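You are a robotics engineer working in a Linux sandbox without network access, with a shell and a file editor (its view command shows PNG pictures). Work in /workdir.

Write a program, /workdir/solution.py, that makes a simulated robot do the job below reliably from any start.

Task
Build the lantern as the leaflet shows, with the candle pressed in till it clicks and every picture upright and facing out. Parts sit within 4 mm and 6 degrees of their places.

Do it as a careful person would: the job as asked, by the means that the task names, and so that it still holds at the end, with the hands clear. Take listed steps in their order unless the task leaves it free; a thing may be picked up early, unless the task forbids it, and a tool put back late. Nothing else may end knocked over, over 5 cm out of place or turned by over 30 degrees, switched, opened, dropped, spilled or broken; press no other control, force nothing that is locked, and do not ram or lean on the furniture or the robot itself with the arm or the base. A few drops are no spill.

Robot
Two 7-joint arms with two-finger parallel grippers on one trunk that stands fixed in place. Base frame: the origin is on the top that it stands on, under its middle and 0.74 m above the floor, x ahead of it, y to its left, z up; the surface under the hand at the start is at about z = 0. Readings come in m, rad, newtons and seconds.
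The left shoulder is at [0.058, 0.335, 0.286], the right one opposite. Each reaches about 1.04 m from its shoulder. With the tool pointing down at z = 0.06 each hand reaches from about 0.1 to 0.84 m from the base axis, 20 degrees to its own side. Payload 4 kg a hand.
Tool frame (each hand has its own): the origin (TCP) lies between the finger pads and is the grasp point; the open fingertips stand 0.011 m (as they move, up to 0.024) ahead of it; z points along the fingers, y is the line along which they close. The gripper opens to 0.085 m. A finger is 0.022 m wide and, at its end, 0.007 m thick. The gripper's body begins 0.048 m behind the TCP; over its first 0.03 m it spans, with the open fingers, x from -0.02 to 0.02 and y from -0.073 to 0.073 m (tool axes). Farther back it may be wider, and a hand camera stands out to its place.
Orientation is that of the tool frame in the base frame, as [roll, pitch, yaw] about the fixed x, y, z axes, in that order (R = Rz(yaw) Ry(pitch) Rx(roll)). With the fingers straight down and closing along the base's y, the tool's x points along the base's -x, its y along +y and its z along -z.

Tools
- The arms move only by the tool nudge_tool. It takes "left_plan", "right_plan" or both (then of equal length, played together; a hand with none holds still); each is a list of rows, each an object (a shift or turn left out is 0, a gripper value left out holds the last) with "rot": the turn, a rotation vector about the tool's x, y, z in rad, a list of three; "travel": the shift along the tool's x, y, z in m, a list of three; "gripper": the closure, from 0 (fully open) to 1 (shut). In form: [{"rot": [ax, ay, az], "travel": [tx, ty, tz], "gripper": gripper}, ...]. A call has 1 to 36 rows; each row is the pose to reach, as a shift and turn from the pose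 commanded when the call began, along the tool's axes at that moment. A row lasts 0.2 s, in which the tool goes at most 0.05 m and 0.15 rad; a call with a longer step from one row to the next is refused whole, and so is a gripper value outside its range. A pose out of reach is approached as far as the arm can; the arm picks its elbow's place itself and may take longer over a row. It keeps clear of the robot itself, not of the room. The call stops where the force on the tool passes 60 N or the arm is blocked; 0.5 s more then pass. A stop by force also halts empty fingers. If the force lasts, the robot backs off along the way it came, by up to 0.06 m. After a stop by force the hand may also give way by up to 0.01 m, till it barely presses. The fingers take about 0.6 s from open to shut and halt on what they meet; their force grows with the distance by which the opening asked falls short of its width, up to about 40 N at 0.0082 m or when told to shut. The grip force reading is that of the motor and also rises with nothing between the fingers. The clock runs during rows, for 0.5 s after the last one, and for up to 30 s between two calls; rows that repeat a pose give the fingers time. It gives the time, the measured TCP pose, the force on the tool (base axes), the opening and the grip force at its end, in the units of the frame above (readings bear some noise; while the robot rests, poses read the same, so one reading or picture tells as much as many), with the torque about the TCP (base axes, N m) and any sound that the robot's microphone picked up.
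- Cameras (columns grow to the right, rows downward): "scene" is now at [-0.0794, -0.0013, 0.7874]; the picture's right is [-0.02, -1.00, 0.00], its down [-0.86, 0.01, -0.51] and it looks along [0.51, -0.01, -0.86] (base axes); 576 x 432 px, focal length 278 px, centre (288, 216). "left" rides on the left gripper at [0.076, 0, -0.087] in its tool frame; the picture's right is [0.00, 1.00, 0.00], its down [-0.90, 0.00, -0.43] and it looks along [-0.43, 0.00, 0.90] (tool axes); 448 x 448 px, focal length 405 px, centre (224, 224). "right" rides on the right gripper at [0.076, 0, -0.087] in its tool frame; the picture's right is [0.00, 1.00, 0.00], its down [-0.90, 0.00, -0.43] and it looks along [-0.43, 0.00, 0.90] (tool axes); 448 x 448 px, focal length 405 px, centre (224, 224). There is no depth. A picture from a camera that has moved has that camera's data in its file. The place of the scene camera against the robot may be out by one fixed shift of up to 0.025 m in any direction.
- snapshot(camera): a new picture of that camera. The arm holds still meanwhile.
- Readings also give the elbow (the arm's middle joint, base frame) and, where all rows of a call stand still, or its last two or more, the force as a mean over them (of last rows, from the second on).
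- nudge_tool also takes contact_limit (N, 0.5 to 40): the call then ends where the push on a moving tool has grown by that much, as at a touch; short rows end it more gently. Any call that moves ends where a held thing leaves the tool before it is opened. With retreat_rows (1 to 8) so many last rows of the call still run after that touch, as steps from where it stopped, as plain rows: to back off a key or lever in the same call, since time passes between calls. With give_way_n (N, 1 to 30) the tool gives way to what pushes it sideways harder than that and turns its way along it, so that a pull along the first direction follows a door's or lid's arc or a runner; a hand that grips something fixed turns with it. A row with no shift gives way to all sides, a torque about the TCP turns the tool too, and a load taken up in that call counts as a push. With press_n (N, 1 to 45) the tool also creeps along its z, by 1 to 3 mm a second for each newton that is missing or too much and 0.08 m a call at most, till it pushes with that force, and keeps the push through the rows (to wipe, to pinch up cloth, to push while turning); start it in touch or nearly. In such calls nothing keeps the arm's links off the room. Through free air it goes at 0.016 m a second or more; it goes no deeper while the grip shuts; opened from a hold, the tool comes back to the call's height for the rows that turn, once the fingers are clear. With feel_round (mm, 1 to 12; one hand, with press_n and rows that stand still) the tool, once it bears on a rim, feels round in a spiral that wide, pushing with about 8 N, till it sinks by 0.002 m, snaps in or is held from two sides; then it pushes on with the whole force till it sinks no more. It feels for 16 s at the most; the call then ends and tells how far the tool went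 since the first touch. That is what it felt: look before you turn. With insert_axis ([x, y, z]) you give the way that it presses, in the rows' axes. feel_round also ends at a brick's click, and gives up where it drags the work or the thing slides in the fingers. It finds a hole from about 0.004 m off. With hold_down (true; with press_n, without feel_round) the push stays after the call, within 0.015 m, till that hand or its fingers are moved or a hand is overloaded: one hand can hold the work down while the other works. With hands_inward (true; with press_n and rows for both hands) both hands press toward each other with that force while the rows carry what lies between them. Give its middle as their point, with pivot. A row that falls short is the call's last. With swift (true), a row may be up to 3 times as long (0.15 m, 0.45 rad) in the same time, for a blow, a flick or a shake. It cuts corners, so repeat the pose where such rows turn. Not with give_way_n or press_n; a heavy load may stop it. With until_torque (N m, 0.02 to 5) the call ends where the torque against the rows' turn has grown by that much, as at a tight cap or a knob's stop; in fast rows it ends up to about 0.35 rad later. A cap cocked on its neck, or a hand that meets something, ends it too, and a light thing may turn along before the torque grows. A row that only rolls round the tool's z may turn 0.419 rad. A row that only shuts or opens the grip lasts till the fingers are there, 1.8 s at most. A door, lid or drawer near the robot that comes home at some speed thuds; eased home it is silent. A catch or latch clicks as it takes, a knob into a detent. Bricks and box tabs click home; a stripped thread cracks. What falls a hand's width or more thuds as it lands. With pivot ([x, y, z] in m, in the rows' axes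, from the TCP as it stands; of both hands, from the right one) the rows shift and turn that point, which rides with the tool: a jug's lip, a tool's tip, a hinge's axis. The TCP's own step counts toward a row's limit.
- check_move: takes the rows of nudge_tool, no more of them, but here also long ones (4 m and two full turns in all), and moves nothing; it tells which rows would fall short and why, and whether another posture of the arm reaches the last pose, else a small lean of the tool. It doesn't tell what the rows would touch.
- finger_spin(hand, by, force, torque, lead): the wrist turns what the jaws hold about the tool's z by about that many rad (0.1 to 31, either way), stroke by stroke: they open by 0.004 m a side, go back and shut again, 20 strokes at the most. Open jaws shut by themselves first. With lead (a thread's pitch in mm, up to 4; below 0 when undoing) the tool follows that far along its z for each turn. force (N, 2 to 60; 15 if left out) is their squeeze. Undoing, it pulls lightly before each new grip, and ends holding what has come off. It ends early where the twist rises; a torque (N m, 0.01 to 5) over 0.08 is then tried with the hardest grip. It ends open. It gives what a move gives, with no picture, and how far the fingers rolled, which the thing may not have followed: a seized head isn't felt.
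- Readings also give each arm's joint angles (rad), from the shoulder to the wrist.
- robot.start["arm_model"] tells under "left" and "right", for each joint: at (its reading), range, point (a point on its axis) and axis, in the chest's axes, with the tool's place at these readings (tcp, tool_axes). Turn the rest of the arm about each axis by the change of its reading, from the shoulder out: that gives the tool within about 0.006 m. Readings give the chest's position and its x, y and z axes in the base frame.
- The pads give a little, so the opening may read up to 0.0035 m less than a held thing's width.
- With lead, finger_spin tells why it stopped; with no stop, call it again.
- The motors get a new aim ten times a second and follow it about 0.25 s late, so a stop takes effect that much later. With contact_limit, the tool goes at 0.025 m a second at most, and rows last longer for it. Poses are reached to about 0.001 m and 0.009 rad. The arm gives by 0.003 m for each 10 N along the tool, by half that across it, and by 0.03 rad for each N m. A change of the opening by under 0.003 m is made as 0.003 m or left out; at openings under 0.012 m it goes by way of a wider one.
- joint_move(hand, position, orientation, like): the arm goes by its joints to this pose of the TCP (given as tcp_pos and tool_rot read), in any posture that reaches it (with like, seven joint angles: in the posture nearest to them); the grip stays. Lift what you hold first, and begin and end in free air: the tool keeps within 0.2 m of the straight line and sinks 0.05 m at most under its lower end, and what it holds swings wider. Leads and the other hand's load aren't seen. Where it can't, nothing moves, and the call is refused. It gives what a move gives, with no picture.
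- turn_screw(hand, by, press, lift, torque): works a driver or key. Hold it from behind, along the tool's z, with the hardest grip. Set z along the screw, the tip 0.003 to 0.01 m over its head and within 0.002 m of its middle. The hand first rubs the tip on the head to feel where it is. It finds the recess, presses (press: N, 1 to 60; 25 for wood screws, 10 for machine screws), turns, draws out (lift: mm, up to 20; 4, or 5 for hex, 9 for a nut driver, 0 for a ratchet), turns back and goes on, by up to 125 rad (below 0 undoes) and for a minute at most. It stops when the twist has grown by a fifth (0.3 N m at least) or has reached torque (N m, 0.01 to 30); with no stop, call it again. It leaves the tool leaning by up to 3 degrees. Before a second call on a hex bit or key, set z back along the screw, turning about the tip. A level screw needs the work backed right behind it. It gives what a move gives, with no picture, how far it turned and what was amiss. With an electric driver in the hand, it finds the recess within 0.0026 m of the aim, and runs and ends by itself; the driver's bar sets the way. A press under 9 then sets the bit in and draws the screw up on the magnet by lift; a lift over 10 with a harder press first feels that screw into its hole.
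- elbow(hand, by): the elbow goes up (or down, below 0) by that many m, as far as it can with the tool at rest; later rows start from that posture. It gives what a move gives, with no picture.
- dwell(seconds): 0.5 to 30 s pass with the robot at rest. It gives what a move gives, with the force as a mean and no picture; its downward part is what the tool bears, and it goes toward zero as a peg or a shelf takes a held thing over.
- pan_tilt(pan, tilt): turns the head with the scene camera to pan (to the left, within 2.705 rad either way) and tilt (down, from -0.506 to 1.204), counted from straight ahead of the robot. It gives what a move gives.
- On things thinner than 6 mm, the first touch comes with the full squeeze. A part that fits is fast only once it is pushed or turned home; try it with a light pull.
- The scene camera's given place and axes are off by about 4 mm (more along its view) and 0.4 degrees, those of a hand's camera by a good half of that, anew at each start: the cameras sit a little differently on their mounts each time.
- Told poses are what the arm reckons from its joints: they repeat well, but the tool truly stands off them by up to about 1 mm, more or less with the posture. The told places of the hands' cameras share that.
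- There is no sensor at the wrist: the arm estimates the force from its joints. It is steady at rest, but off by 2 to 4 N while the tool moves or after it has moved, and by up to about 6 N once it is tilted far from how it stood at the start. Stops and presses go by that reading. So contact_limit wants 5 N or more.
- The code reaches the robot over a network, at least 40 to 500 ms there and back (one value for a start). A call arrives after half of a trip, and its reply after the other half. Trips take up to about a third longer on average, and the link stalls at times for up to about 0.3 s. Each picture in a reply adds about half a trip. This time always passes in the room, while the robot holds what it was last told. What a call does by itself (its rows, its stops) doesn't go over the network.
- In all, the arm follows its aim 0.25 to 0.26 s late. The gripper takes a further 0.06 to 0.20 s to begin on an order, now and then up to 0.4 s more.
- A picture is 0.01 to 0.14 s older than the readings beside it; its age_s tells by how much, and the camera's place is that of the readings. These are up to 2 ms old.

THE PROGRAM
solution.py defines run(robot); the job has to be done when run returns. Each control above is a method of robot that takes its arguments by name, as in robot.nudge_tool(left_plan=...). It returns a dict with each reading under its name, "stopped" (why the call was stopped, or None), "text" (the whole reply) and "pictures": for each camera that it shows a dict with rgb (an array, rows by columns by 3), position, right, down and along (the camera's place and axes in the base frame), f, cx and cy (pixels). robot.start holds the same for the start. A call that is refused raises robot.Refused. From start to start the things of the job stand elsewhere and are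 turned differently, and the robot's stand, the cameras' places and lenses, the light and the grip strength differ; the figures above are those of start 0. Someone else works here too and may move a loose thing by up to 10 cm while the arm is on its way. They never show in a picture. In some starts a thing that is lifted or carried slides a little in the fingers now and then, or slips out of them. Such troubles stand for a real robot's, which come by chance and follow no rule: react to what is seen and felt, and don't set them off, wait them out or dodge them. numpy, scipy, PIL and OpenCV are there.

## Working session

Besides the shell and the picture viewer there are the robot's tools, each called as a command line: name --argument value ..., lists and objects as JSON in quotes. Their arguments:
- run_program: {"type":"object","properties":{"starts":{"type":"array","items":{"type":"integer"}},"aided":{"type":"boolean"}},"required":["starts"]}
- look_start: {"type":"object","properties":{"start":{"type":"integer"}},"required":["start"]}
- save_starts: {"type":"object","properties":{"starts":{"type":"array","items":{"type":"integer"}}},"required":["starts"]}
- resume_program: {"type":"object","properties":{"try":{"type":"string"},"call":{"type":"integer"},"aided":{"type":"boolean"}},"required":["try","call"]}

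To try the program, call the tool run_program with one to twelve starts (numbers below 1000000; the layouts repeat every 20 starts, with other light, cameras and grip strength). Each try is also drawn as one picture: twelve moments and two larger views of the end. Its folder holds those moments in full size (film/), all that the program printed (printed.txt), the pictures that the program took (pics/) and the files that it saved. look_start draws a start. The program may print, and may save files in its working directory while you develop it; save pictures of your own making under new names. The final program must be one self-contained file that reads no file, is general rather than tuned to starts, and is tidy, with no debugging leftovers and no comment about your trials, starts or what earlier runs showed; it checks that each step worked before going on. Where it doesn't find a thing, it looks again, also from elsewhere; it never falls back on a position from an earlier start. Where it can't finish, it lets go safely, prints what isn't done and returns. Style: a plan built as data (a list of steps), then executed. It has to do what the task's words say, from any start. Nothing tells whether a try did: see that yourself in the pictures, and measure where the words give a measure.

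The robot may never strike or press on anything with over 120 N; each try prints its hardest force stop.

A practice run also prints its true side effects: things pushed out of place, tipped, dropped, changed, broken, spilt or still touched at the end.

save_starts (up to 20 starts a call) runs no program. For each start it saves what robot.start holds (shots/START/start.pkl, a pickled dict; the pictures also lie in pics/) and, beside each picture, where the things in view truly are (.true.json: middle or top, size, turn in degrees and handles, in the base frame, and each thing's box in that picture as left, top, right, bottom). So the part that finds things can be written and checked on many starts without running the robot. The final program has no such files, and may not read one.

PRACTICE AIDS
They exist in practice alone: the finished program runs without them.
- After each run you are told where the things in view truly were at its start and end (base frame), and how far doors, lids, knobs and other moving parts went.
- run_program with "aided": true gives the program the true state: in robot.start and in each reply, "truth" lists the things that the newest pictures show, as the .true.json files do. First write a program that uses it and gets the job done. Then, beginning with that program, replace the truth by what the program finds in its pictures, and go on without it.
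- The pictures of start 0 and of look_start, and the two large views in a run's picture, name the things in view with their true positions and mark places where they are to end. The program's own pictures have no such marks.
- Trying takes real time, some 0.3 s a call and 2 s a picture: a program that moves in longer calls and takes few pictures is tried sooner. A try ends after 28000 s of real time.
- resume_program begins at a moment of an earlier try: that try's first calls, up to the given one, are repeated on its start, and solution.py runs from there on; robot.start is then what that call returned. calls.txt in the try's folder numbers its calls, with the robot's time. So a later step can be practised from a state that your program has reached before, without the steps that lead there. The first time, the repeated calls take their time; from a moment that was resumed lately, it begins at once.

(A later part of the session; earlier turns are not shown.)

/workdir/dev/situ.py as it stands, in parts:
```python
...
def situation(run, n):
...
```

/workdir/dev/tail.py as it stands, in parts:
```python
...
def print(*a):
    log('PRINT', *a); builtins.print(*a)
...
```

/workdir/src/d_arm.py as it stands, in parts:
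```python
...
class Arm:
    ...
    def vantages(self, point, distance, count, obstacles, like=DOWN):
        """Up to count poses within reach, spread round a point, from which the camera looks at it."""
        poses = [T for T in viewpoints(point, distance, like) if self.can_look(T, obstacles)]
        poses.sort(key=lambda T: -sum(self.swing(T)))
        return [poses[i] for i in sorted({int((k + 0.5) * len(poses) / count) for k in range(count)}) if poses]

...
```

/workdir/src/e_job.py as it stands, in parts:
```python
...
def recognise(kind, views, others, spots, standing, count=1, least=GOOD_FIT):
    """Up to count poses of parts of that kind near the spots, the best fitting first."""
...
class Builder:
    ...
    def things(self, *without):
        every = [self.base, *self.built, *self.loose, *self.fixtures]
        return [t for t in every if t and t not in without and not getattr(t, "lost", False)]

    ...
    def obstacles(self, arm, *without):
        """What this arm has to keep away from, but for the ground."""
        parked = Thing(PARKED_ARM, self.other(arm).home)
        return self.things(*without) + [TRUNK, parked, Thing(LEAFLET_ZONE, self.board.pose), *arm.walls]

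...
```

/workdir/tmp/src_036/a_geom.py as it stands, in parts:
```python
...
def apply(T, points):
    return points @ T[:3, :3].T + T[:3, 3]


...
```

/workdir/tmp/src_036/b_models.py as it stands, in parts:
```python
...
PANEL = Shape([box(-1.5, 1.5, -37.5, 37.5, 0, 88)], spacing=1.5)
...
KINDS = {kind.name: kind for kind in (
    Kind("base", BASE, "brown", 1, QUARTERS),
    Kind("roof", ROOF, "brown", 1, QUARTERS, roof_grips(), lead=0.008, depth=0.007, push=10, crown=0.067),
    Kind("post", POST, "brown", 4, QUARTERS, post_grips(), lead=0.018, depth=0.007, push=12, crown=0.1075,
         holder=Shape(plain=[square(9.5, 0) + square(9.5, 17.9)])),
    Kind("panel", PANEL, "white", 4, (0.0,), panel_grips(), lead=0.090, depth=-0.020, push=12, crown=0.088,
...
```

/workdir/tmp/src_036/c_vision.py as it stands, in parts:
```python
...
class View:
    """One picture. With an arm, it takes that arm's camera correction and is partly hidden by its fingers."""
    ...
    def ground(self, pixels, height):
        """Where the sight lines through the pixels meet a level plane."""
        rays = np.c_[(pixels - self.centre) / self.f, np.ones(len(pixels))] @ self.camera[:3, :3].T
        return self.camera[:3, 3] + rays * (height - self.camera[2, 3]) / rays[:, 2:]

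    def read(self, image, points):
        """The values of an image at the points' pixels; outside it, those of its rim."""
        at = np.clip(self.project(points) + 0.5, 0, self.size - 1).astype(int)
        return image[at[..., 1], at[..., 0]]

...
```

View /workdir/tmp/z.png

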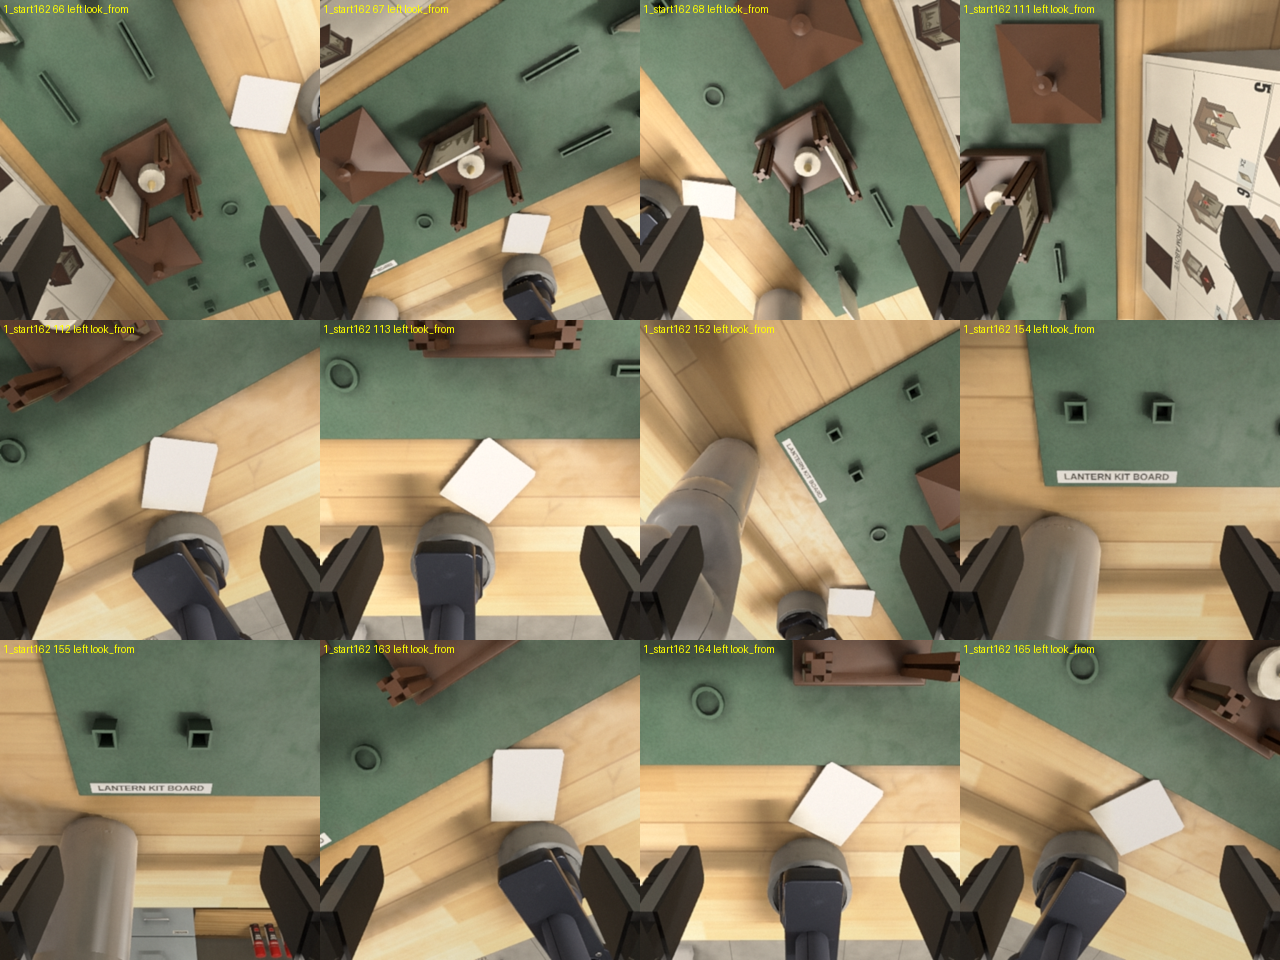

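```bash
cd /workdir && sed -n 1,42p dev/lib.py; cat > tmp/f162.py <<'EOF'
exec(open('/workdir/dev/situ.py').read().split("if __name__ == '__main__':\n  for run")[0])
run = '041_start162'
def load(n):
    r = pickle.load(open(f'/workdir/runs/{run}/v_{n:03d}.pkl', 'rb')); cam = next(iter(r['pictures']))
    return View(r['pictures'][cam], NS(tool=r['tool'], opening=r['opening'], mount=r['mount']))
b, L = situation(run, '068'); K = KINDS['panel']
views = [load(n) for n in (66, 67, 68)]; others = b.things()
place = np.array([0.268, -0.045, 0])
for margin in (0.02, 0.3):
    spots = b.spots(place + [0, 0, 0.079], 0.25, 0.075, margin)
    for g in recognise(K, views, others, spots, False, 2, 0.3):
        m = apply(g, PANEL.middle); print(margin, m, g[:3, 0], [len(a.vantages(m, 0.28, 3, b.obstacles(a))) for a in b.arms])
for n in range(66, 80):
    r = pickle.load(open(f'/workdir/runs/{run}/v_{n:03d}.pkl', 'rb')); v = load(n); print(n, v.ground(np.array([[224., 224]]), 0.02), r['tool'][2, 3])
EOF
python tmp/f162.py; grep -n "polish\|PRINT\|REFUSED" runs/041_start162/log.txt | sed -n 5,40p | cut -c1-150
```

```text
import glob, pickle, sys, os
for f in sorted(glob.glob('/workdir/src/[a-c]_*.py')): exec(compile(open(f).read(), f, 'exec'))
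from PIL import Image, ImageDraw
np.set_printoptions(precision=3, suppress=True, linewidth=200)
RUNS = sorted([d for d in glob.glob('/workdir/runs/00[67]_*') if os.path.exists(d + '/v_9roof_done.pkl')], key=lambda d: int(d.split('start')[1]))
HELD = dict(candle=(0.0375, .2, .35), post=(0.016, .6, .6), panel=(0.003, .7, .8), roof=(0.0216, .4, .4))
import functools
@functools.lru_cache(None)
def told_mount(d, cam):
    r = pickle.load(open(f"/workdir/shots/{d.split('start')[1]}/start.pkl", 'rb'))
    T = np.eye(4); T[:3, :3] = Rotation.from_euler('xyz', r[cam + '_tool_rot']).as_matrix(); T[:3, 3] = r[cam + '_tcp_pos']
    return inv(T) @ View(r['pictures'][cam]).told
from types import SimpleNamespace as NS
def load(d, name, mounts=None):
    r = pickle.load(open(f'{d}/v_{name}.pkl', 'rb'))
    (cam, pic), = r['pictures'].items()
    m = (mounts or {}).get(cam, r.get('mount', np.eye(4)))
    if cam == 'scene': v = View(pic)
    elif 'tool' in r: v = View(pic, NS(mount=m, tool=r['tool'], opening=r['opening']))
    else:
        T = View(pic).told @ inv(told_mount(d, cam))
        kind = next((k for k in HELD if k in name), None); ph = name.split('_')[-1]
        w = 0.085 if kind is None else HELD[kind][0] if ph in ('shut', 'lift', 'over', 'hover') else 0.085 * (1 - HELD[kind][2 if ph == 'done' else 1])
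        v = View(pic, NS(mount=m, tool=T, opening=w))
    v.reply = r; v.cam = cam; v.raw = pic['rgb']
    if v.arm: v.tool = v.arm.tool
    return v
def truth(v, name, near=None):
    c = [o for o in v.reply.get('truth', []) if name in o['name']]
    if not c: return None
    near = v.tool[:3, 3] if near is None else near
    return min(c, key=lambda o: np.linalg.norm(np.array(o['centre'])[:2] - near[:2]))
def draw(v, things, crop=None, S=448, label='', cols=((0, 255, 255), (255, 0, 255), (255, 255, 0))):
    x, y, s = crop or (224, 224, 448)
    im = Image.fromarray(v.raw).crop((x - s // 2, y - s // 2, x + s // 2, y + s // 2)).resize((S, S), Image.BICUBIC)
    d = ImageDraw.Draw(im); k = S / s
    f = lambda p: (p + 0.5 - [x - s // 2, y - s // 2]) * k
    for i, t in enumerate(things):
        pts, _ = v.samples([t], [o for o in things if o is not t])
        for p in f(v.project(pts)): d.point(list(p), fill=cols[i % len(cols)])
    d.text((3, 3), label, fill=(255, 255, 0))
    return im
0.02 [0.444 0.056 0.153] [-0.959 -0.033 -0.281] [3, 3]
0.02 [0.453 0.024 0.172] [-0.834 -0.433 -0.343] [3, 3]
0.3 [ 0.091 -0.041  0.006] [ 0.056  0.079 -0.995] [0, 0]
0.3 [ 0.098 -0.058  0.041] [ 0.333  0.724 -0.604] [0, 0]
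66 [[ 0.267 -0.045  0.02 ]] 0.3387
67 [[ 0.268 -0.046  0.02 ]] 0.3385
68 [[ 0.269 -0.047  0.02 ]] 0.3392
69 [[0.499 0.098 0.02 ]] 0.3197
70 [[0.389 0.095 0.02 ]] 0.3188
71 [[ 0.444 -0.001  0.02 ]] 0.3198
72 [[0.493 0.082 0.02 ]] 0.28
73 [[0.416 0.081 0.02 ]] 0.2803
74 [[0.456 0.013 0.02 ]] 0.2798
75 [[ 0.294 -0.04   0.02 ]] 0.3379
76 [[ 0.293 -0.041  0.02 ]] 0.3379
77 [[ 0.295 -0.041  0.02 ]] 0.3375
78 [[ 0.295 -0.343  0.02 ]] 0.3377
79 [[ 0.291 -0.34   0.02 ]] 0.3378
104: 615.0 PRINT left panel: the panel slipped out of the left hand.
106: 660.9    polish 071 3 0.29 [-1.9 -5.3 42.5] r[-0.109  0.176  0.152]
107: 660.9    polish 071 3 0.38 [ 3.  27.4 47. ] r[ 1.61  -0.001 -0.001]
108: 698.7    polish 074 3 0.27 [ 5.  26.  48.6] r[ 1.351  0.098 -0.079]
109: 698.7    polish 074 3 0.4 [-0.2 -0.1  0.5] r[-0.001  0.003 -0.001]
110: 698.7    polish 074 0 0.0 [4. 0. 0.] r[-0.  0.  0.]
111: 698.7    polish 074 0 0.0 [ 4. -0. -0.] r[-0. -0.  0.]
113: 738.2    polish 077 0 0.0 [4. 0. 0.] r[ 0. -0.  0.]
115: 811.6    polish 083 3 0.28 [  0.4 -27.4 120.2] r[ 2.699 -0.214  0.079]
117: 887.9    polish 089 3 0.22 [ 4.4 27.7 42.7] r[ 1.568 -0.003 -0.042]
119: 917.8    polish 092 0 0.0 [4. 0. 0.] r[0. 0. 0.]
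120: 961.8    polish 094 2 0.43 [ 4.1 65.4 44.6] r[ 1.577 -0.036 -0.027]
123:1027.9    polish 102 2 0.77 [  2.6 -14.7  89.9] r[3.122 0.006 0.016]
124:1027.9    polish 102 2 0.81 [ -4.8 -10.8  63. ] r[ 3.125 -0.005 -0.037]
125:1048.5    polish 105 3 0.69 [ -0.3  -7.9 108.6] r[-2.916 -0.122 -0.018]
126:1048.5    polish 105 3 0.7 [-2.9 -0.7 -0.2] r[ 0.065 -0.016 -0.005]
127:1048.5 PRINT left panel: the panel is nowhere in sight.
129:1120.6    polish 111 3 0.3 [  2.   -4.9 118. ] r[3.042 0.019 0.062]
130:1120.6    polish 111 3 0.4 [3.5 1.2 1.3] r[ 0.003 -0.007 -0.004]
131:1144.6    polish 113 2 0.28 [-5.8 10.6 -3.3] r[0.214 0.097 0.138]
132:1144.6    polish 113 2 0.82 [ 0.1 -0.   0.1] r[0.    0.001 0.001]
136:1202.1 PRINT left panel: no hand could get at the panel.
138:1248.6    polish 119 3 0.39 [12.6 43.9 11.5] r[ 1.552 -0.12   0.105]
139:1248.6    polish 119 3 0.37 [-0.9  4.4  5.8] r[0.032 0.011 0.017]
140:1248.6    polish 119 0 0.0 [4. 0. 0.] r[0. 0. 0.]
141:1293.9    polish 122 3 0.18 [-7.9 11.5 -5.3] r[ 0.061  0.303 -0.001]
143:1321.3    polish 125 0 0.0 [4. 0. 0.] r[-0. -0.  0.]
145:1390.9    polish 131 3 0.24 [-4.4 15.7  9.4] r[0.283 0.041 0.005]
147:1460.0    polish 137 3 0.32 [ 2.5 -5.6 17.4] r[-0.128 -0.077 -0.016]
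148:1460.0    polish 137 3 0.35 [ -0.3   3.2 -30.8] r[0.057 0.005 0.001]
150:1490.2    polish 140 0 0.0 [4. 0. 0.] r[0. 0. 0.]
151:1535.9    polish 143 3 0.39 [ 1.2 -1.2 -6.2] r[ 0.17   0.001 -0.025]
153:1582.1    polish 149 3 0.35 [-3.8  7.4 -2.4] r[0.332 0.087 0.016]
155:1625.5    polish 154 2 0.76 [ 2.3 -0.5 -2.5] r[ 0.048 -0.018  0.005]
156:1625.5    polish 154 2 0.81 [ -6.1 -21.5   1.8] r[-0.006 -0.001 -0.036]
161:1676.5 PRINT left panel: the fingers missed the panel.
```

```bash
cd /workdir && ls && wc -l src/*.py && cat mk.sh && cat src/d_arm.py
```

```text
__pycache__
dev
mk.sh
pics
runs
shots
solution.py
src
start0
tmp
  191 src/a_geom.py
  170 src/b_models.py
  247 src/c_vision.py
  251 src/d_arm.py
  802 src/e_job.py
 1661 total
#!/bin/sh
cd /workdir; cat src/[a-e]_*.py "$@" > solution.py; python -m py_compile solution.py && wc -l solution.py


# ---------------------------------------------------------------- moving

TRAVEL = 0.26
PARKS = {"left": (0.38, 0.26, 0.30), "right": (0.30, -0.58, 0.30)}
ELBOW_ROOM = {"left": 0.415, "right": 0.70}
LINK_RADIUS = 0.085
EYE, GAZE = np.array([0.076, 0.0, -0.087]), np.array([-0.43, 0.0, 0.903])


def viewpoints(point, distance, like):
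    """Poses of a tool that points like that, with its camera looking at a point from a distance."""
    return [placed(like, point) @ turn(z=angle) @ shift(*-EYE - distance * GAZE) for angle in TWELFTHS]


class Link:
    """The line to the robot; it keeps the last readings and what has been heard."""

    def __init__(self, robot):
        self.robot, self.readings, self.clicked = robot, robot.start, False

    def call(self, control, tries=1, **arguments):
        try:
            reply = getattr(self.robot, control)(**arguments)
        except self.robot.Refused as refusal:
            if tries > 1:
                return self.call(control, tries - 1, **arguments)
            raise Mishap(f"{control} was refused: {refusal}") from refusal
        if "left_tcp_pos" in reply:
            self.readings = reply
        heard = [line for line in reply["text"].splitlines() if line.startswith("heard")]
        self.clicked |= any("snap" in line or "click" in line for line in heard)
        return reply


class Arm:
    """One arm with its gripper and camera."""

    def __init__(self, link, name):
        self.link, self.name, self.side = link, name, 1 if name == "left" else -1
        start = link.robot.start
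        model = {key: np.array(start["arm_model"][name][key], float)
                 for key in ("at", "range", "point", "axis", "tcp", "tool_axes")}
        chest = shift(*start["chest position"]) @ turn(*rotvec(np.array(start["chest axes"]).T))
        self.rest, self.limits = model["at"], model["range"]
        self.points = apply(chest, model["point"])
        self.axes = model["axis"] @ chest[:3, :3].T / norm(model["axis"])[:, None]
        self.rest_tool = chest @ shift(*model["tcp"]) @ turn(*rotvec(model["tool_axes"].T))
        self.home = shift(*PARKS[name]) @ turn(z=self.side * PI / 2) @ DOWN
        self.aim = self.tool            # the pose last commanded
        self.walls = []                 # what the forearm and the wrist keep away from
        self.mount = np.eye(4)          # the camera's true pose against its told one
        self.held = self.grip = None    # the part in the hand, and how it was taken
        self.grasp = None               # its pose in the tool frame
        self.pickup = None              # where the tool took it, if it stood upright there

    @property
    def tool(self):
        readings = self.link.readings
        angles = Rotation.from_euler("xyz", readings[self.name + "_tool_rot"])
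        return shift(*readings[self.name + "_tcp_pos"]) @ turn(*angles.as_rotvec())

    @property
    def opening(self):
        return float(np.clip(self.link.readings[self.name + "_grip_width"], 0, 0.085))

    @property
    def hand(self):
        return hand(self.tool, self.opening)

    def forward(self, angles):
        """The tool's pose and the joints' points and axes at these joint angles."""
        T, points, axes = np.eye(4), [], []
        for point, axis, angle in zip(self.points, self.axes, angles - self.rest):
            points.append(apply(T, point))
            axes.append(T[:3, :3] @ axis)
            T = T @ shift(*point) @ turn(*axis * angle) @ shift(*-point)
        return T @ self.rest_tool, np.array(points), np.array(axes)

    def swing(self, T):
        """The first and last joint's angles for a tool pose, with the elbow up."""
        x, y, _ = T[:3, 3] - 0.31 * T[:3, 2] - self.points[0]
        shoulder = np.arctan2(-self.side * y, x)
        return shoulder, wrap(PI - self.side * heading(T) - shoulder)

    def has_room(self, points):
        """Whether the arm, with its joints at these points, is not far out to the side and clear of the walls."""
        links = np.vstack([points[3:]] + [along(a, b, 0.04) for a, b in zip(points[3:], points[4:])])
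        return ((self.side * points[:, 1]).max() < ELBOW_ROOM[self.name]
                and all(wall.distance(links) > LINK_RADIUS for wall in self.walls))

    def posture(self, T):
        """Joint angles that reach a pose with the elbow up and room for the arm, or None."""
        shoulder, wrist = self.swing(T)
        angles = np.array([shoulder, 0.5, 0.0, 1.7, 0.0, 0.9, wrist])
        for _ in range(40):
            tool, points, axes = self.forward(angles)
            error = np.r_[T[:3, 3] - tool[:3, 3], 0.3 * rotvec(T @ inv(tool)), -0.05 * angles[2]]
            if norm(error) < 2e-4:
                inside = (angles > self.limits[:, 0] + 0.04) & (angles < self.limits[:, 1] - 0.04)
                return angles if inside.all() and abs(angles[6]) < 2.8 and self.has_room(points) else None
            slopes = np.vstack([np.cross(axes, tool[:3, 3] - points).T, 0.3 * axes.T, 0.05 * np.eye(7)[2]])
            step = np.linalg.solve(slopes.T @ slopes + 1e-5 * np.eye(7), slopes.T @ error)
            angles = angles + step * min(1.0, 0.4 / np.abs(step).max())
        return None

    def reaches(self, *poses):
        return all(self.posture(T) is not None for T in poses)

    def route(self, start, goal, step):
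        """Poses on the straight way to a goal, turning the way round that the wrist allows."""
        spin = self.side * (sum(self.swing(start)) - sum(self.swing(goal)))
        tip = Rotation.align_vectors([goal[:3, 2]], [start[:3, 2]])[0].as_rotvec()
        roll = wrap(rotvec(inv(turn(*tip) @ start) @ goal)[2] + spin) - spin
        way = goal[:3, 3] - start[:3, 3]
        count = int(max(norm(way) / step, (abs(roll) + norm(tip)) / 0.13)) + 1
        return [placed(turn(*s * tip) @ start @ turn(z=s * roll), start[:3, 3] + s * way)
                for s in np.arange(1, count + 1) / count]

    def send(self, poses, **options):
        """Play poses as rows. Tells why the tool did not get to the last one, if it did not."""
        moves = [inv(self.aim) @ T for T in poses]
        rows = [{"travel": move[:3, 3].tolist(), "rot": rotvec(move).tolist()} for move in moves]
        stopped = self.link.call("nudge_tool", **{self.name + "_plan": rows}, **options)["stopped"]
        miss = inv(self.tool) @ poses[-1]
        if not stopped and (norm(miss[:3, 3]) > 0.02 or norm(rotvec(miss)) > 0.08):
            stopped = "out of reach"
        self.aim = self.tool if stopped else poses[-1]
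        self.check_hold()
        return stopped

    def glide(self, goal, step=0.03):
        """Go to a pose in a straight line."""
        poses = self.route(self.aim, goal, step)
        for i in range(0, len(poses), 18):
            stopped = self.send(poses[i:i + 18])
            if stopped:
                raise Mishap(f"the {self.name} arm fell short: {stopped}")

    def slide(self, way, step=0.03):
        """Shift the tool along the base's axes."""
        self.glide(shift(*way) @ self.aim, step)

    def feel(self, way, force):
        """Shift the tool slowly till it pushes with that force. Tells whether it came to that."""
        start, way = self.aim, np.array(way, float)
        count = min(36, int(norm(way) / 0.004) + 1)
        stopped = self.send([shift(*way * i / count) @ start for i in range(1, count + 1)], contact_limit=force)
        if stopped:
            self.aim = shift(*way * (way @ (self.tool - start)[:3, 3]) / (way @ way)) @ start
        return bool(stopped)

    @property
    def safe_height(self):
        return TRAVEL + 0.06 * bool(self.held)

    def rise(self):
        """Lift the hand to the height of travel, or as near it as the arm gets."""
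        if self.aim[2, 3] < self.safe_height - 0.02:
            stopped = self.send(self.route(self.aim, raised(self.aim, self.safe_height), 0.03))
            if stopped and self.aim[2, 3] < 0.2:
                raise Mishap(f"the {self.name} arm could not rise: {stopped}")

    def jump(self, T):
        """Go to above a pose, high over everything: by the joints, or else in a straight line."""
        T = next((raised(T, z) for z in (self.safe_height, TRAVEL) if self.reaches(raised(T, z))), None)
        if T is None:
            raise Mishap(f"the {self.name} arm cannot reach there")
        self.rise()
        try:
            stopped = self.link.call("joint_move", tries=2, hand=self.name, position=T[:3, 3].tolist(),
                                     orientation=Rotation.from_matrix(T[:3, :3]).as_euler("xyz").tolist(),
                                     like=self.posture(T).tolist())["stopped"]
        except Mishap:
            return self.glide(T)
        self.aim = self.tool if stopped else T
        self.check_hold()
        if stopped:
            raise Mishap(f"the {self.name} arm was stopped: {stopped}")

    def park(self):
        if norm((self.tool - self.home)[:3, 3]) > 0.03:
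            self.jump(self.home)

    def push(self, tool, way):
        """Lower the shut fingertips to a pose, and shift them bit by bit till they are held up."""
        self.jump(tool)
        self.set_opening(0.0)
        self.glide(shift(z=0.04) @ tool)
        self.feel([0, 0, -0.04], 6)
        if self.tool[2, 3] < tool[2, 3] + 0.002:
            count = round(norm(way) / 0.005)
            for _ in range(count):
                if self.feel(way / count, 9):
                    break
            self.slide(-0.003 * way / norm(way))
        self.rise()

    def set_opening(self, opening):
        self.link.call("nudge_tool", **{self.name + "_plan": [{"gripper": float(1 - min(opening / 0.085, 1))}]})

    def draw_out(self):
        """Lift the part just taken out of whatever it stands in."""
        axis = self.held.pose[:3, 2]
        self.slide(0.028 * (axis if axis[2] > 0.98 else np.array([0, 0, 1])), step=0.01)

    def let_go(self):
        """Open the fingers and lift them clear."""
        self.held = None
        self.set_opening(self.opening + 0.014)
        self.slide([0, 0, 0.03], step=0.01)
        self.slide([0, 0, 0.07])

    def check_hold(self):
        """Keep the held part's pose up to date, and notice when it has gone."""
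        part = self.held
        if part:
            part.pose = self.tool @ self.grasp
            if not self.grip.holds(min(self.opening, self.grip.width)):
                self.held, part.lost = None, True
                raise Mishap(f"the {part.kind.name} slipped out of the {self.name} hand")

    def look(self):
        return View(self.link.call("snapshot", camera=self.name)["pictures"][self.name], self)

    def can_look(self, T, obstacles):
        poses = T, raised(T, TRAVEL)
        return self.reaches(*poses) and all(gap(hand(pose, 0.085), obstacles) > 0.015 for pose in poses)

    def vantages(self, point, distance, count, obstacles, like=DOWN):
        """Up to count poses within reach, spread round a point, from which the camera looks at it."""
        poses = [T for T in viewpoints(point, distance, like) if self.can_look(T, obstacles)]
        poses.sort(key=lambda T: -sum(self.swing(T)))
        return [poses[i] for i in sorted({int((k + 0.5) * len(poses) / count) for k in range(count)}) if poses]

    def look_from(self, poses):
        """Pictures, with the fingers wide open, from those of the poses that the arm gets to."""
        views, near = [], False
        for T in poses:
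            try:
                if not near:
                    self.jump(T)
                if self.opening < 0.08:
                    self.set_opening(0.085)
                self.glide(T, step=0.04)
                views.append(self.look())
                near = True
            except Mishap:
                near = False
        return views
```

```bash
cd /workdir && sed -n 1,420p src/e_job.py
```

```text
# ---------------------------------------------------------------- the job

@dataclass(eq=False)
class Part(Thing):
    """A part of the kit, as far as it is known."""
    kind: Kind = None
    lost: bool = False
    oriented: bool = True       # false for a panel whose picture has not been seen
    tries: tuple = ()           # the arms and tool poses with which it has been reached for
    misses: int = 0             # how often the fingers have missed it since it was last pushed or taken
    pushes: tuple = ()          # the places from which it has been pushed, and the ways


@dataclass
class Step:
    """Set a part of a kind into its seat, which is given in the frame of the lantern's base."""
    name: str
    kind: str
    seat: np.ndarray


@dataclass
class Choice:
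    """Which arm takes a part by which grip, and the seat turned to suit it; none if it is to be passed on."""
    arm: Arm
    grip: Grip
    seat: np.ndarray


def corner(x, y):
    return shift(x * HOLE * MM, y * HOLE * MM, 0.008)


def wall(facing):
    return turn(z=facing) @ shift(HOLE * MM, 0, 0.026)


PLAN = [
    Step("candle", "candle", shift(z=0.027)),
    Step("front right post", "post", corner(-1, -1)),
    Step("back right post", "post", corner(1, -1)),
    Step("front left post", "post", corner(-1, 1)),
    Step("back left post", "post", corner(1, 1)),
    Step("back panel", "panel", wall(0)),
    Step("left panel", "panel", wall(PI / 2)),
    Step("right panel", "panel", wall(-PI / 2)),
    Step("front panel", "panel", wall(PI)),
    Step("roof", "roof", shift(z=0.108)),
]

ATTEMPTS = 16
HOVER = 0.028
APPROACH = 0.055
WRIST = np.array([0.0, 0.0, -0.31])
GOOD_FIT, SURE_FIT = 0.4, 0.5
TRIAL_OFFSETS = [(0, 0), (0, 0), (1.5, 0), (-1.5, 0), (0, 1.5), (0, -1.5)]
PASSING_COST = 6


def level(T, period):
    """A standing thing's pose, flat on the board and turned as little as its symmetry allows."""
    return shift(T[0, 3], T[1, 3], BOARD_TOP) @ turn(z=wrap(np.arctan2(T[1, 0], T[0, 0]), period))


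def likenesses(kind, standing):
    """Changes of pose that a part's outline hardly shows."""
    about = shift(*kind.shape.middle)
    spins = [turn(z=a) for a in np.arange(4) * PI / 8] if kind.name == "post" else [np.eye(4)]
    tip = {"post": PI, "candle": PI, "panel": PI / 2}.get(kind.name)
    tips = [np.eye(4)] + ([about @ turn(x=tip) @ inv(about)] if tip and not standing else [])
    return [a @ b for a in tips for b in spins]


def refine(kind, guess, views, others, standing):
    """The share of its edges found and the pose of a part, fitted from a guess."""
    tilt = 0.03 if kind.name == "panel" else 0.003
    spread = [0.004, 0.004, 1e-5, tilt, tilt, 0.1] if standing else [0.004] * 3 + [0.1] * 3
    fits = []
    for pose in (guess @ likeness for likeness in likenesses(kind, standing)):
        for reaches in ((6, 4, 3), (3, 2)):
            hiding = others + ([Thing(kind.holder, pose)] if standing and kind.holder else [])
            frame = pose if standing else pose @ shift(*kind.shape.middle)
            move, share = fit([Thing(kind.shape, pose)], views, hiding, frame, spread, reaches)
            pose = move @ pose
        fits.append((share, pose))
    return max(fits, key=first)


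def best_fit(shape, guesses, views, others, spread, reaches):
    """The share of edges found and the pose of the shape's best fit from any of the guessed poses."""
    fits = []
    for guess in guesses:
        thing = Thing(shape, guess)
        move, share = fit([thing], views, others, shift(*thing.middle), spread, reaches)
        fits.append((share, move @ guess))
    return max(fits, key=first)


def polish(kind, pose, views, others):
    """The share of edges found and the pose of a part, after trying nearby and alike poses till none fits better."""
    changes = [shift(*size * way) for size in (0.004, -0.004) for way in np.eye(3)]
    changes += [likeness @ shift(z=z) for likeness in likenesses(kind, False) for z in (0, 0.015, -0.015)]
    share, last = 0.0, -1.0
    while share > last + 0.01:
        last, guesses = share, [pose @ change for change in changes]
        share, pose = best_fit(kind.shape, guesses, views, others, [0.003] * 3 + [0.05] * 3, (6, 4, 3, 2, 2))
    return share, pose


def recognise(kind, views, others, spots, standing, count=1, least=GOOD_FIT):
    """Up to count poses of parts of that kind near the spots, the best fitting first."""
    def near(T, poses):
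        return [P for P in poses if norm(apply(T, kind.shape.middle) - apply(P, kind.shape.middle)) < 0.03]

    tried, fits, poses = [], [], []
    for guess in search(kind, views, others, spots, standing) if views else []:
        rivals, marks = near(guess, tried), apply(guess, kind.shape.skin)
        if (len(tried) < count + 5 and len(rivals) < 4
                and not near(guess, [pose for share, pose in fits if share > (0.6 if standing else 0.8)])
                and all(kind.shape.distance(apply(inv(T), marks)).max() > 0.004 for T in rivals)):
            tried.append(guess)
            fits.append(refine(kind, guess, views, others, standing))
    for share, pose in sorted(fits, key=first, reverse=True):
        if share > least and not near(pose, poses):
            poses.append(pose)
    return poses[:count]


def leaves_room(giving, width, grip, margin):
    """Whether a hand at that pose on a part lets the other come in for a grip, and can then open and go."""
    leaving = [thing for wider, back in ((0, 0), (0.012, 0), (0.012, 0.03))
               for thing in hand(giving @ shift(z=-back), min(width + wider, 0.085))]
    return all(gap(hand(grip.pose @ shift(z=-back), grip.opening), leaving) > margin for back in (0, 0.03, APPROACH))


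def pushing_poses(part, way):
    """Poses of a tool with its shut fingertips just behind a part, to push it that way; the squarest first."""
    skin, course = part.skin, way / norm(way)
    ahead, aside = (skin - part.middle) @ course, np.cross(skin - part.middle, course)[:, 2]
    for lane in (0, 0.012, -0.012, 0.026, -0.026):
        x, y, top = skin[np.argmin(ahead + 2 * np.abs(aside - lane))]
        heights = sorted({max(top - lower, skin[:, 2].min() + 0.7 * MM) for lower in (0.015, 0.009, 0.004)})
        for tilt, z, angle in itertools.product((0, 0.35, 0.6), heights, (*FACES, *ENDS, *np.add(QUARTERS, PI / 4))):
            tool = (shift(x, y, z + 0.011 * np.sin(tilt)) @ turn(z=np.arctan2(way[1], way[0]) + angle) @ DOWN
                    @ turn(y=tilt) @ shift(z=-fingertip(0)))
            while gap([fingers(shift(z=up) @ tool, 0) for up in (0, 0.02)], [part]) < 2 * MM:
                tool = shift(*-0.002 * course) @ tool
            yield tool


class Builder:
    """Knows where everything is, and carries out the steps."""

    def __init__(self, robot):
        self.link = Link(robot)
        self.arms = [Arm(self.link, "right"), Arm(self.link, "left")]
        self.board = self.base = None
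        self.fixtures, self.loose, self.built = [], [], []

    # ------------------------------------------------------------ what stands where

    def things(self, *without):
        every = [self.base, *self.built, *self.loose, *self.fixtures]
        return [t for t in every if t and t not in without and not getattr(t, "lost", False)]

    def other(self, arm):
        return self.arms[1 - self.arms.index(arm)]

    def arms_near(self, point):
        """The arms, the one on the point's side first."""
        return sorted(self.arms, key=lambda arm: -arm.side * (point[1] + 0.1))

    def make_way(self, arm):
        """Park the other arm, unless it holds something."""
        if not self.other(arm).held:
            self.other(arm).park()

    def scenery(self, arm, *without):
        """What may hide a part from this arm's camera."""
        return self.things(*without) + self.other(arm).hand

    def obstacles(self, arm, *without):
        """What this arm has to keep away from, but for the ground."""
        parked = Thing(PARKED_ARM, self.other(arm).home)
        return self.things(*without) + [TRUNK, parked, Thing(LEAFLET_ZONE, self.board.pose), *arm.walls]

    def note_board(self, pose):
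        self.board = Thing(BOARD, pose)
        for arm in self.arms:
            arm.walls = [Thing(WALL_ZONE, pose)]

    def look_round(self, point, distance, count=3, arm=None):
        """Pictures of a point from several sides, by the given arm or else the better placed one."""
        arms = [arm] if arm else self.arms_near(point)
        options = [(a, a.vantages(point, distance, count, self.obstacles(a))) for a in arms]
        arm, poses = max(options, key=lambda option: len(option[1]))
        self.make_way(arm)
        return arm.look_from(poses)

    def look_at_faces(self, panel):
        """Pictures of both faces of a panel, each from well in front of it, by whichever free hand gets there."""
        likes = [DOWN] + [turn(z=angle) @ turn(y=tilt) @ DOWN for angle in TWELFTHS for tilt in (0.35, 0.7)]
        poses = [T for like in likes for T in viewpoints(panel.middle, 0.27, like) if T[2, :3] @ GAZE < -0.6]
        arms = [arm for arm in self.arms_near(panel.middle) if not arm.held]
        busy = [thing for arm in self.arms if arm.held for thing in arm.hand]
        views = []
        for normal in (panel.pose[:3, 0], -panel.pose[:3, 0]):
            poses.sort(key=lambda T: abs(0.6 + normal @ T[:3, :3] @ GAZE) + 0.3 * lean(T))
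            for T, arm in itertools.product(poses, arms):
                if arm.can_look(T, self.obstacles(arm) + busy):
                    self.make_way(arm)
                    views += arm.look_from([T])
                    break
        return views

    def spots(self, centre, radius, depth=0.0, margin=0.0):
        """Points round a centre that lie over the board, or within a margin of it but short of the leaflet."""
        spots = grid(centre, radius, depth)
        x, y, z = apply(inv(self.board.pose), spots).T
        return spots[(x > -0.14 - margin) & (x < min(0.14 + margin, 0.18)) & (np.abs(y) < 0.37 + margin) & (z > 0)]

    def find_board(self):
        """The kit board and the likely places of the lantern's base, from the head camera."""
        for pan, tilt in ((0.0, 1.05), (0.4, 0.95), (-0.4, 0.95), (0.0, 0.75)):
            self.link.call("pan_tilt", pan=pan, tilt=tilt)
            view = View(self.link.call("snapshot", camera="scene")["pictures"]["scene"])
            green = cv2.morphologyEx(np.uint8(view.colours["green"]), cv2.MORPH_OPEN, np.ones((3, 3)))
            for outline in cv2.findContours(green, cv2.RETR_EXTERNAL, cv2.CHAIN_APPROX_NONE)[0]:
                rim = np.float32(view.ground(outline[:, 0], BOARD_TOP)[:, :2])
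                centre, (length, width), angle = cv2.minAreaRect(rim)
                if abs(min(length, width) - 0.30) < 0.06 and abs(max(length, width) - 0.76) < 0.12:
                    yaw = wrap(np.radians(angle) + PI / 2 * (length > width), PI)
                    self.note_board(shift(*centre) @ turn(z=yaw))
                    guesses = search(KINDS["base"], [view], [], self.spots(self.board.middle, 0.4), True)
                    return [T[:3, 3] for T in guesses] + [self.board.middle]
        raise Stuck("the kit board is not in sight")

    def find_base(self, guesses):
        """Look at the likely places till the base is there."""
        seen = []
        for guess in guesses:
            if all(norm(guess - place) > 0.06 for place in seen):
                seen.append(guess)
                for view in self.look_round(guess, 0.32, 2, self.arms[0]):
                    for pose in recognise(KINDS["base"], [view], [], self.spots(guess, 0.12), True, 2, 0.3):
                        if shows_holes(pose, view):
                            return Thing(BASE, level(pose, PI / 2), "brown")
        raise Mishap("the lantern's base is not in sight")

    def calibrate(self, arm):
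        """Find how a hand camera sits on its mount, from pictures of the base. Gives those of the kit."""
        near = self.look_round(apply(self.base.pose, np.array([0, 0, 0.026])), 0.24, 4, arm)
        far = self.look_round(apply(self.board.pose, np.array([0, 0.2 * arm.side, 0.03])), 0.45, 3, arm)
        frame = self.base.pose

        def to_camera(x, view):
            return inv(view.told @ twist(x[:6])) @ frame @ twist(x[6:]) @ inv(frame)

        spread = [0.003] * 3 + [0.005] * 3 + [0.01, 0.01, 0.0002, 0.0005, 0.0005, 0.05]
        x, share = adjust([self.base], near + far, [], to_camera, spread, (16, 10, 6, 4, 3, 2, 2))
        if share < 0.6 or len(near) < 3:
            raise Mishap("the base was not where it had been")
        arm.mount, self.base.pose = twist(x[:6]), level(frame @ twist(x[6:]), PI / 2)
        return far

    def find_parts(self, kind, views):
        """Take down the parts of a kind that stand on the board and are not known yet."""
        missing = kind.count - sum(part.kind is kind for part in self.loose)
        spots = self.spots(self.board.middle, 0.4)
        for pose in recognise(kind, views, self.things(), spots, True, missing, 0.5) if missing else []:
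            if Thing(kind.shape, pose).gap(self.things()) > 0:
                self.fixtures += [Thing(kind.holder, level(pose, 2 * PI))] if kind.holder else []
                self.loose.append(Part(kind.shape, pose, kind.colour, kind))
                self.note(self.loose[-1], pose, views)

    def survey(self):
        """Find the board, the base and every part."""
        for arm in self.arms:
            arm.park()
        self.base, self.fixtures, self.loose = None, [], []
        self.base = self.find_base(self.find_board())
        views = [view for arm in self.arms for view in self.calibrate(arm)]
        spread = [0.02, 0.02, 0.0005, 0.001, 0.001, 0.03]
        move, share = fit([self.board], views, [], self.board.pose, spread, (40, 20, 10, 5, 3))
        if share > GOOD_FIT:
            self.note_board(move @ self.board.pose)
        kinds = list(KINDS.values())[1:]
        for y in (None, 0.25, -0.25, 0.0):
            if len(self.loose) < len(PLAN):
                views = views if y is None else self.look_round(apply(self.board.pose, np.array([0, y, 0.03])), 0.4, 4)
                for kind in kinds:
                    self.find_parts(kind, views)
        for kind in kinds:
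            missing = kind.count - sum(part.kind is kind for part in self.loose)
            self.loose += [Part(kind.shape, self.board.pose, kind.colour, kind, lost=True) for _ in range(missing)]
        return True

    def note(self, part, pose, views):
        """Take down a part's pose; for a panel, also which way its picture stands."""
        if part.kind.name == "panel":
            upright = read_picture(pose, views, self.things(part))
            part.oriented = upright is not None
            pose = upright if part.oriented else pose
        if part.kind.name == "candle":
            lying = abs(pose[2, 2]) < 0.95
            pose = pose @ turn(z=np.arctan2(pose[2, 1], pose[2, 0]) if lying else np.arctan2(pose[0, 1], pose[0, 0]))
        part.pose, part.lost = pose, False

    def find_again(self, part):
        """Look for a part round its last known place, then all over the table."""
        sweep = [apply(self.board.pose, np.array([x, y, 0])) for x in (0, -0.15) for y in (0, -0.3, 0.3)]
        for place in [part.middle * [1, 1, 0], *sweep]:
            views = self.look_round(place + [0, 0, 0.02], 0.45)
            self.follow_base(views)
            others = self.things(part)
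            for margin in (0.02, 0.3):
                spots = self.spots(place + [0, 0, 0.079], 0.25, 0.075, margin)
                for guess in recognise(part.kind, views, others, spots, False, 2, 0.3):
                    middle = apply(guess, part.shape.middle)
                    close = self.look_round(middle, 0.28)
                    poses = [guess, *recognise(part.kind, close, others, grid(middle, 0.03, 0.03), False, 1, 0.2)]
                    share, pose = max((polish(part.kind, pose, close, others) for pose in poses), key=first)
                    if share > 0.55 and abs(Thing(part.shape, pose).gap([*others, self.board, GROUND])) < 0.008:
                        return self.note(part, pose, close + views)
        raise Mishap(f"the {part.kind.name} is nowhere in sight")

    def follow_base(self, views, *hiding):
        """Measure the base, with all that is built on it, anew. Tells whether the pictures show it."""
        lantern = [self.base, *self.built]
        others = self.things(*lantern, *hiding) + list(hiding)
        frame = level(self.base.pose, 2 * PI)
        move, share = fit(lantern, views, others, frame, [0.002, 0.002, 0.0003, 0.001, 0.001, 0.015], (8, 5, 3, 2, 2))
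        glimpse = len(views) == 1 and any(thing.shape is ROOF for thing in hiding)
        if share > SURE_FIT and norm((move @ frame - frame)[:3, 3]) > (0.003 if glimpse else 0.0):
            self.move_lantern(level(move @ frame, 2 * PI))
        return share > SURE_FIT

    def find_lantern(self, arm):
        """Look for the base with this arm, when it is no longer where it stood."""
        old = self.base.pose
        others = self.things(self.base, *self.built)
        for place in (self.base.middle, *(apply(self.board.pose, np.array([0, y, 0.02])) for y in (-0.2, 0.2))):
            self.other(arm).park()
            views = self.look_round(place, 0.42, 3, arm)
            for pose in recognise(KINDS["base"], views, others, self.spots(place, 0.2), True, 2, 0.3):
                self.move_lantern(old @ level(inv(old) @ pose, PI / 2) @ shift(z=-BOARD_TOP))
                if self.follow_base(views):
                    return arm.park()
            self.move_lantern(old)
        raise Mishap("the lantern's base is no longer in sight")

    def move_lantern(self, pose):
        move = pose @ inv(self.base.pose)
        for thing in (self.base, *self.built):
            thing.pose = move @ thing.pose

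    # ------------------------------------------------------------ choosing how to take a part

    def is_clear(self, arm, part, tool, opening, margin):
        """Whether the hand has room at a pose; its fingertips may just bear on the ground, if both do alike."""
        (tips, palm), ground, obstacles = hand(tool, opening), [self.board, GROUND], self.obstacles(arm, part)
        return (tips.gap(ground) > (-2.2 if abs(tool[2, 1]) < 0.1 else 0.5) * MM
                and tips.gap(obstacles) > margin and palm.gap(obstacles + ground) > margin)

    def can_take(self, arm, part, grip, tight):
        """Whether an arm can get a grip on a part and lift it, with room to spare unless it may be tight."""
        tool, margin, lift = part.pose @ grip.pose, (0.7 if tight else 4) * MM, 0.22 if tight else 0.28
        way = [tool @ shift(z=-back) for back in (0, 0.015, 0.035, APPROACH, 2 * APPROACH)]
        high = [raised(way[-1], TRAVEL), raised(tool, lift)]
        return (self.is_clear(arm, part, tool, grip.width, 0.0)
                and arm.reaches(tool, way[-1], *high)
                and gap(hand(tool, grip.opening), [part]) > 0.5 * MM
                and all(self.is_clear(arm, part, T, grip.opening, margin) for T in way + high))

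    def seating(self, arm, part, step, grip):
        """The step's seat, turned so that an arm can set the part in from a grip, or None."""
        def cost(seat):
            tool = self.base.pose @ seat @ grip.pose
            return 0.2 * abs(arm.swing(tool)[1]) - 10 * tool[:3, 0] @ (self.base.middle - tool[:3, 3])

        for seat in sorted((step.seat @ turn(z=angle) for angle in part.kind.turns), key=cost):
            tool = self.base.pose @ shift(z=max(0.0, -part.kind.depth)) @ seat @ grip.pose
            if self.is_clear(arm, part, tool, grip.opening, 2.5 * MM) and arm.reaches(tool, raised(tool, TRAVEL)):
                return seat
        return None

    def offers(self, giver, giving, taking):
        """Poses in the air for a part that two tools hold at these poses, so that each leans to its own side."""
        half = np.arccos(np.clip(giving[:3, 2] @ taking[:3, 2], -1, 1)) / 2
        aim = np.array([0, -giver.side * np.sin(half), -np.cos(half)])
        R = Rotation.align_vectors([aim, aim * [1, -1, 1], [0, 0, 1]],
                                   [giving[:3, 2], taking[:3, 2], giving[:3, 0]], [1, 1, 0.01])[0]
        sides = sorted(self.base.middle[1] + np.array([-0.14, 0.14]), key=lambda y: abs(y + 0.07))
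        for point in [(0.38, sides[0], 0.22), (0.40, -0.05, 0.28), (0.42, sides[1], 0.22)]:
            for yaw, pitch in itertools.product((0, 0.35, -0.35), repeat=2):
                yield shift(*point) @ turn(z=yaw) @ turn(y=pitch) @ turn(*R.as_rotvec()) @ shift(*-giving[:3, 3])

    def meeting(self, giver, part, step, giving, width):
        """Where an arm with its tool at that pose on a part can offer it, and how the other takes it; or None."""
        taker = self.other(giver)
        tops = sorted((g for g in part.kind.grips if lean(g.pose) < 0.45), key=lambda g: g.cost + 3 * lean(g.pose))
        free = (grip for grip in tops[:150] if leaves_room(giving, width, grip, 4 * MM))
        for grip in itertools.islice(free, 4):
            seat = self.seating(taker, part, step, grip)
            for pose in self.offers(giver, giving, grip.pose) if seat is not None else ():
                if all(arm.reaches(T, T @ shift(z=-0.16), raised(T, TRAVEL))
                       and self.is_clear(arm, part, T, 0.085, 0.02)
                       for arm, T in ((giver, pose @ giving), (taker, pose @ grip.pose))):
                    return pose, Choice(taker, grip, seat)
        return None

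    def choose(self, part, step):
        """The easiest way to take a part, to set it in or to pass it on; or None."""
        options = []
        for arm, grip in itertools.product(self.arms, part.kind.grips):
            tool = part.pose @ grip.pose
            if lean(tool) < 1.1:
                alike = [norm(apply(T, WRIST) - apply(tool, WRIST)) < (0.08 if a is arm else 0.04)
```

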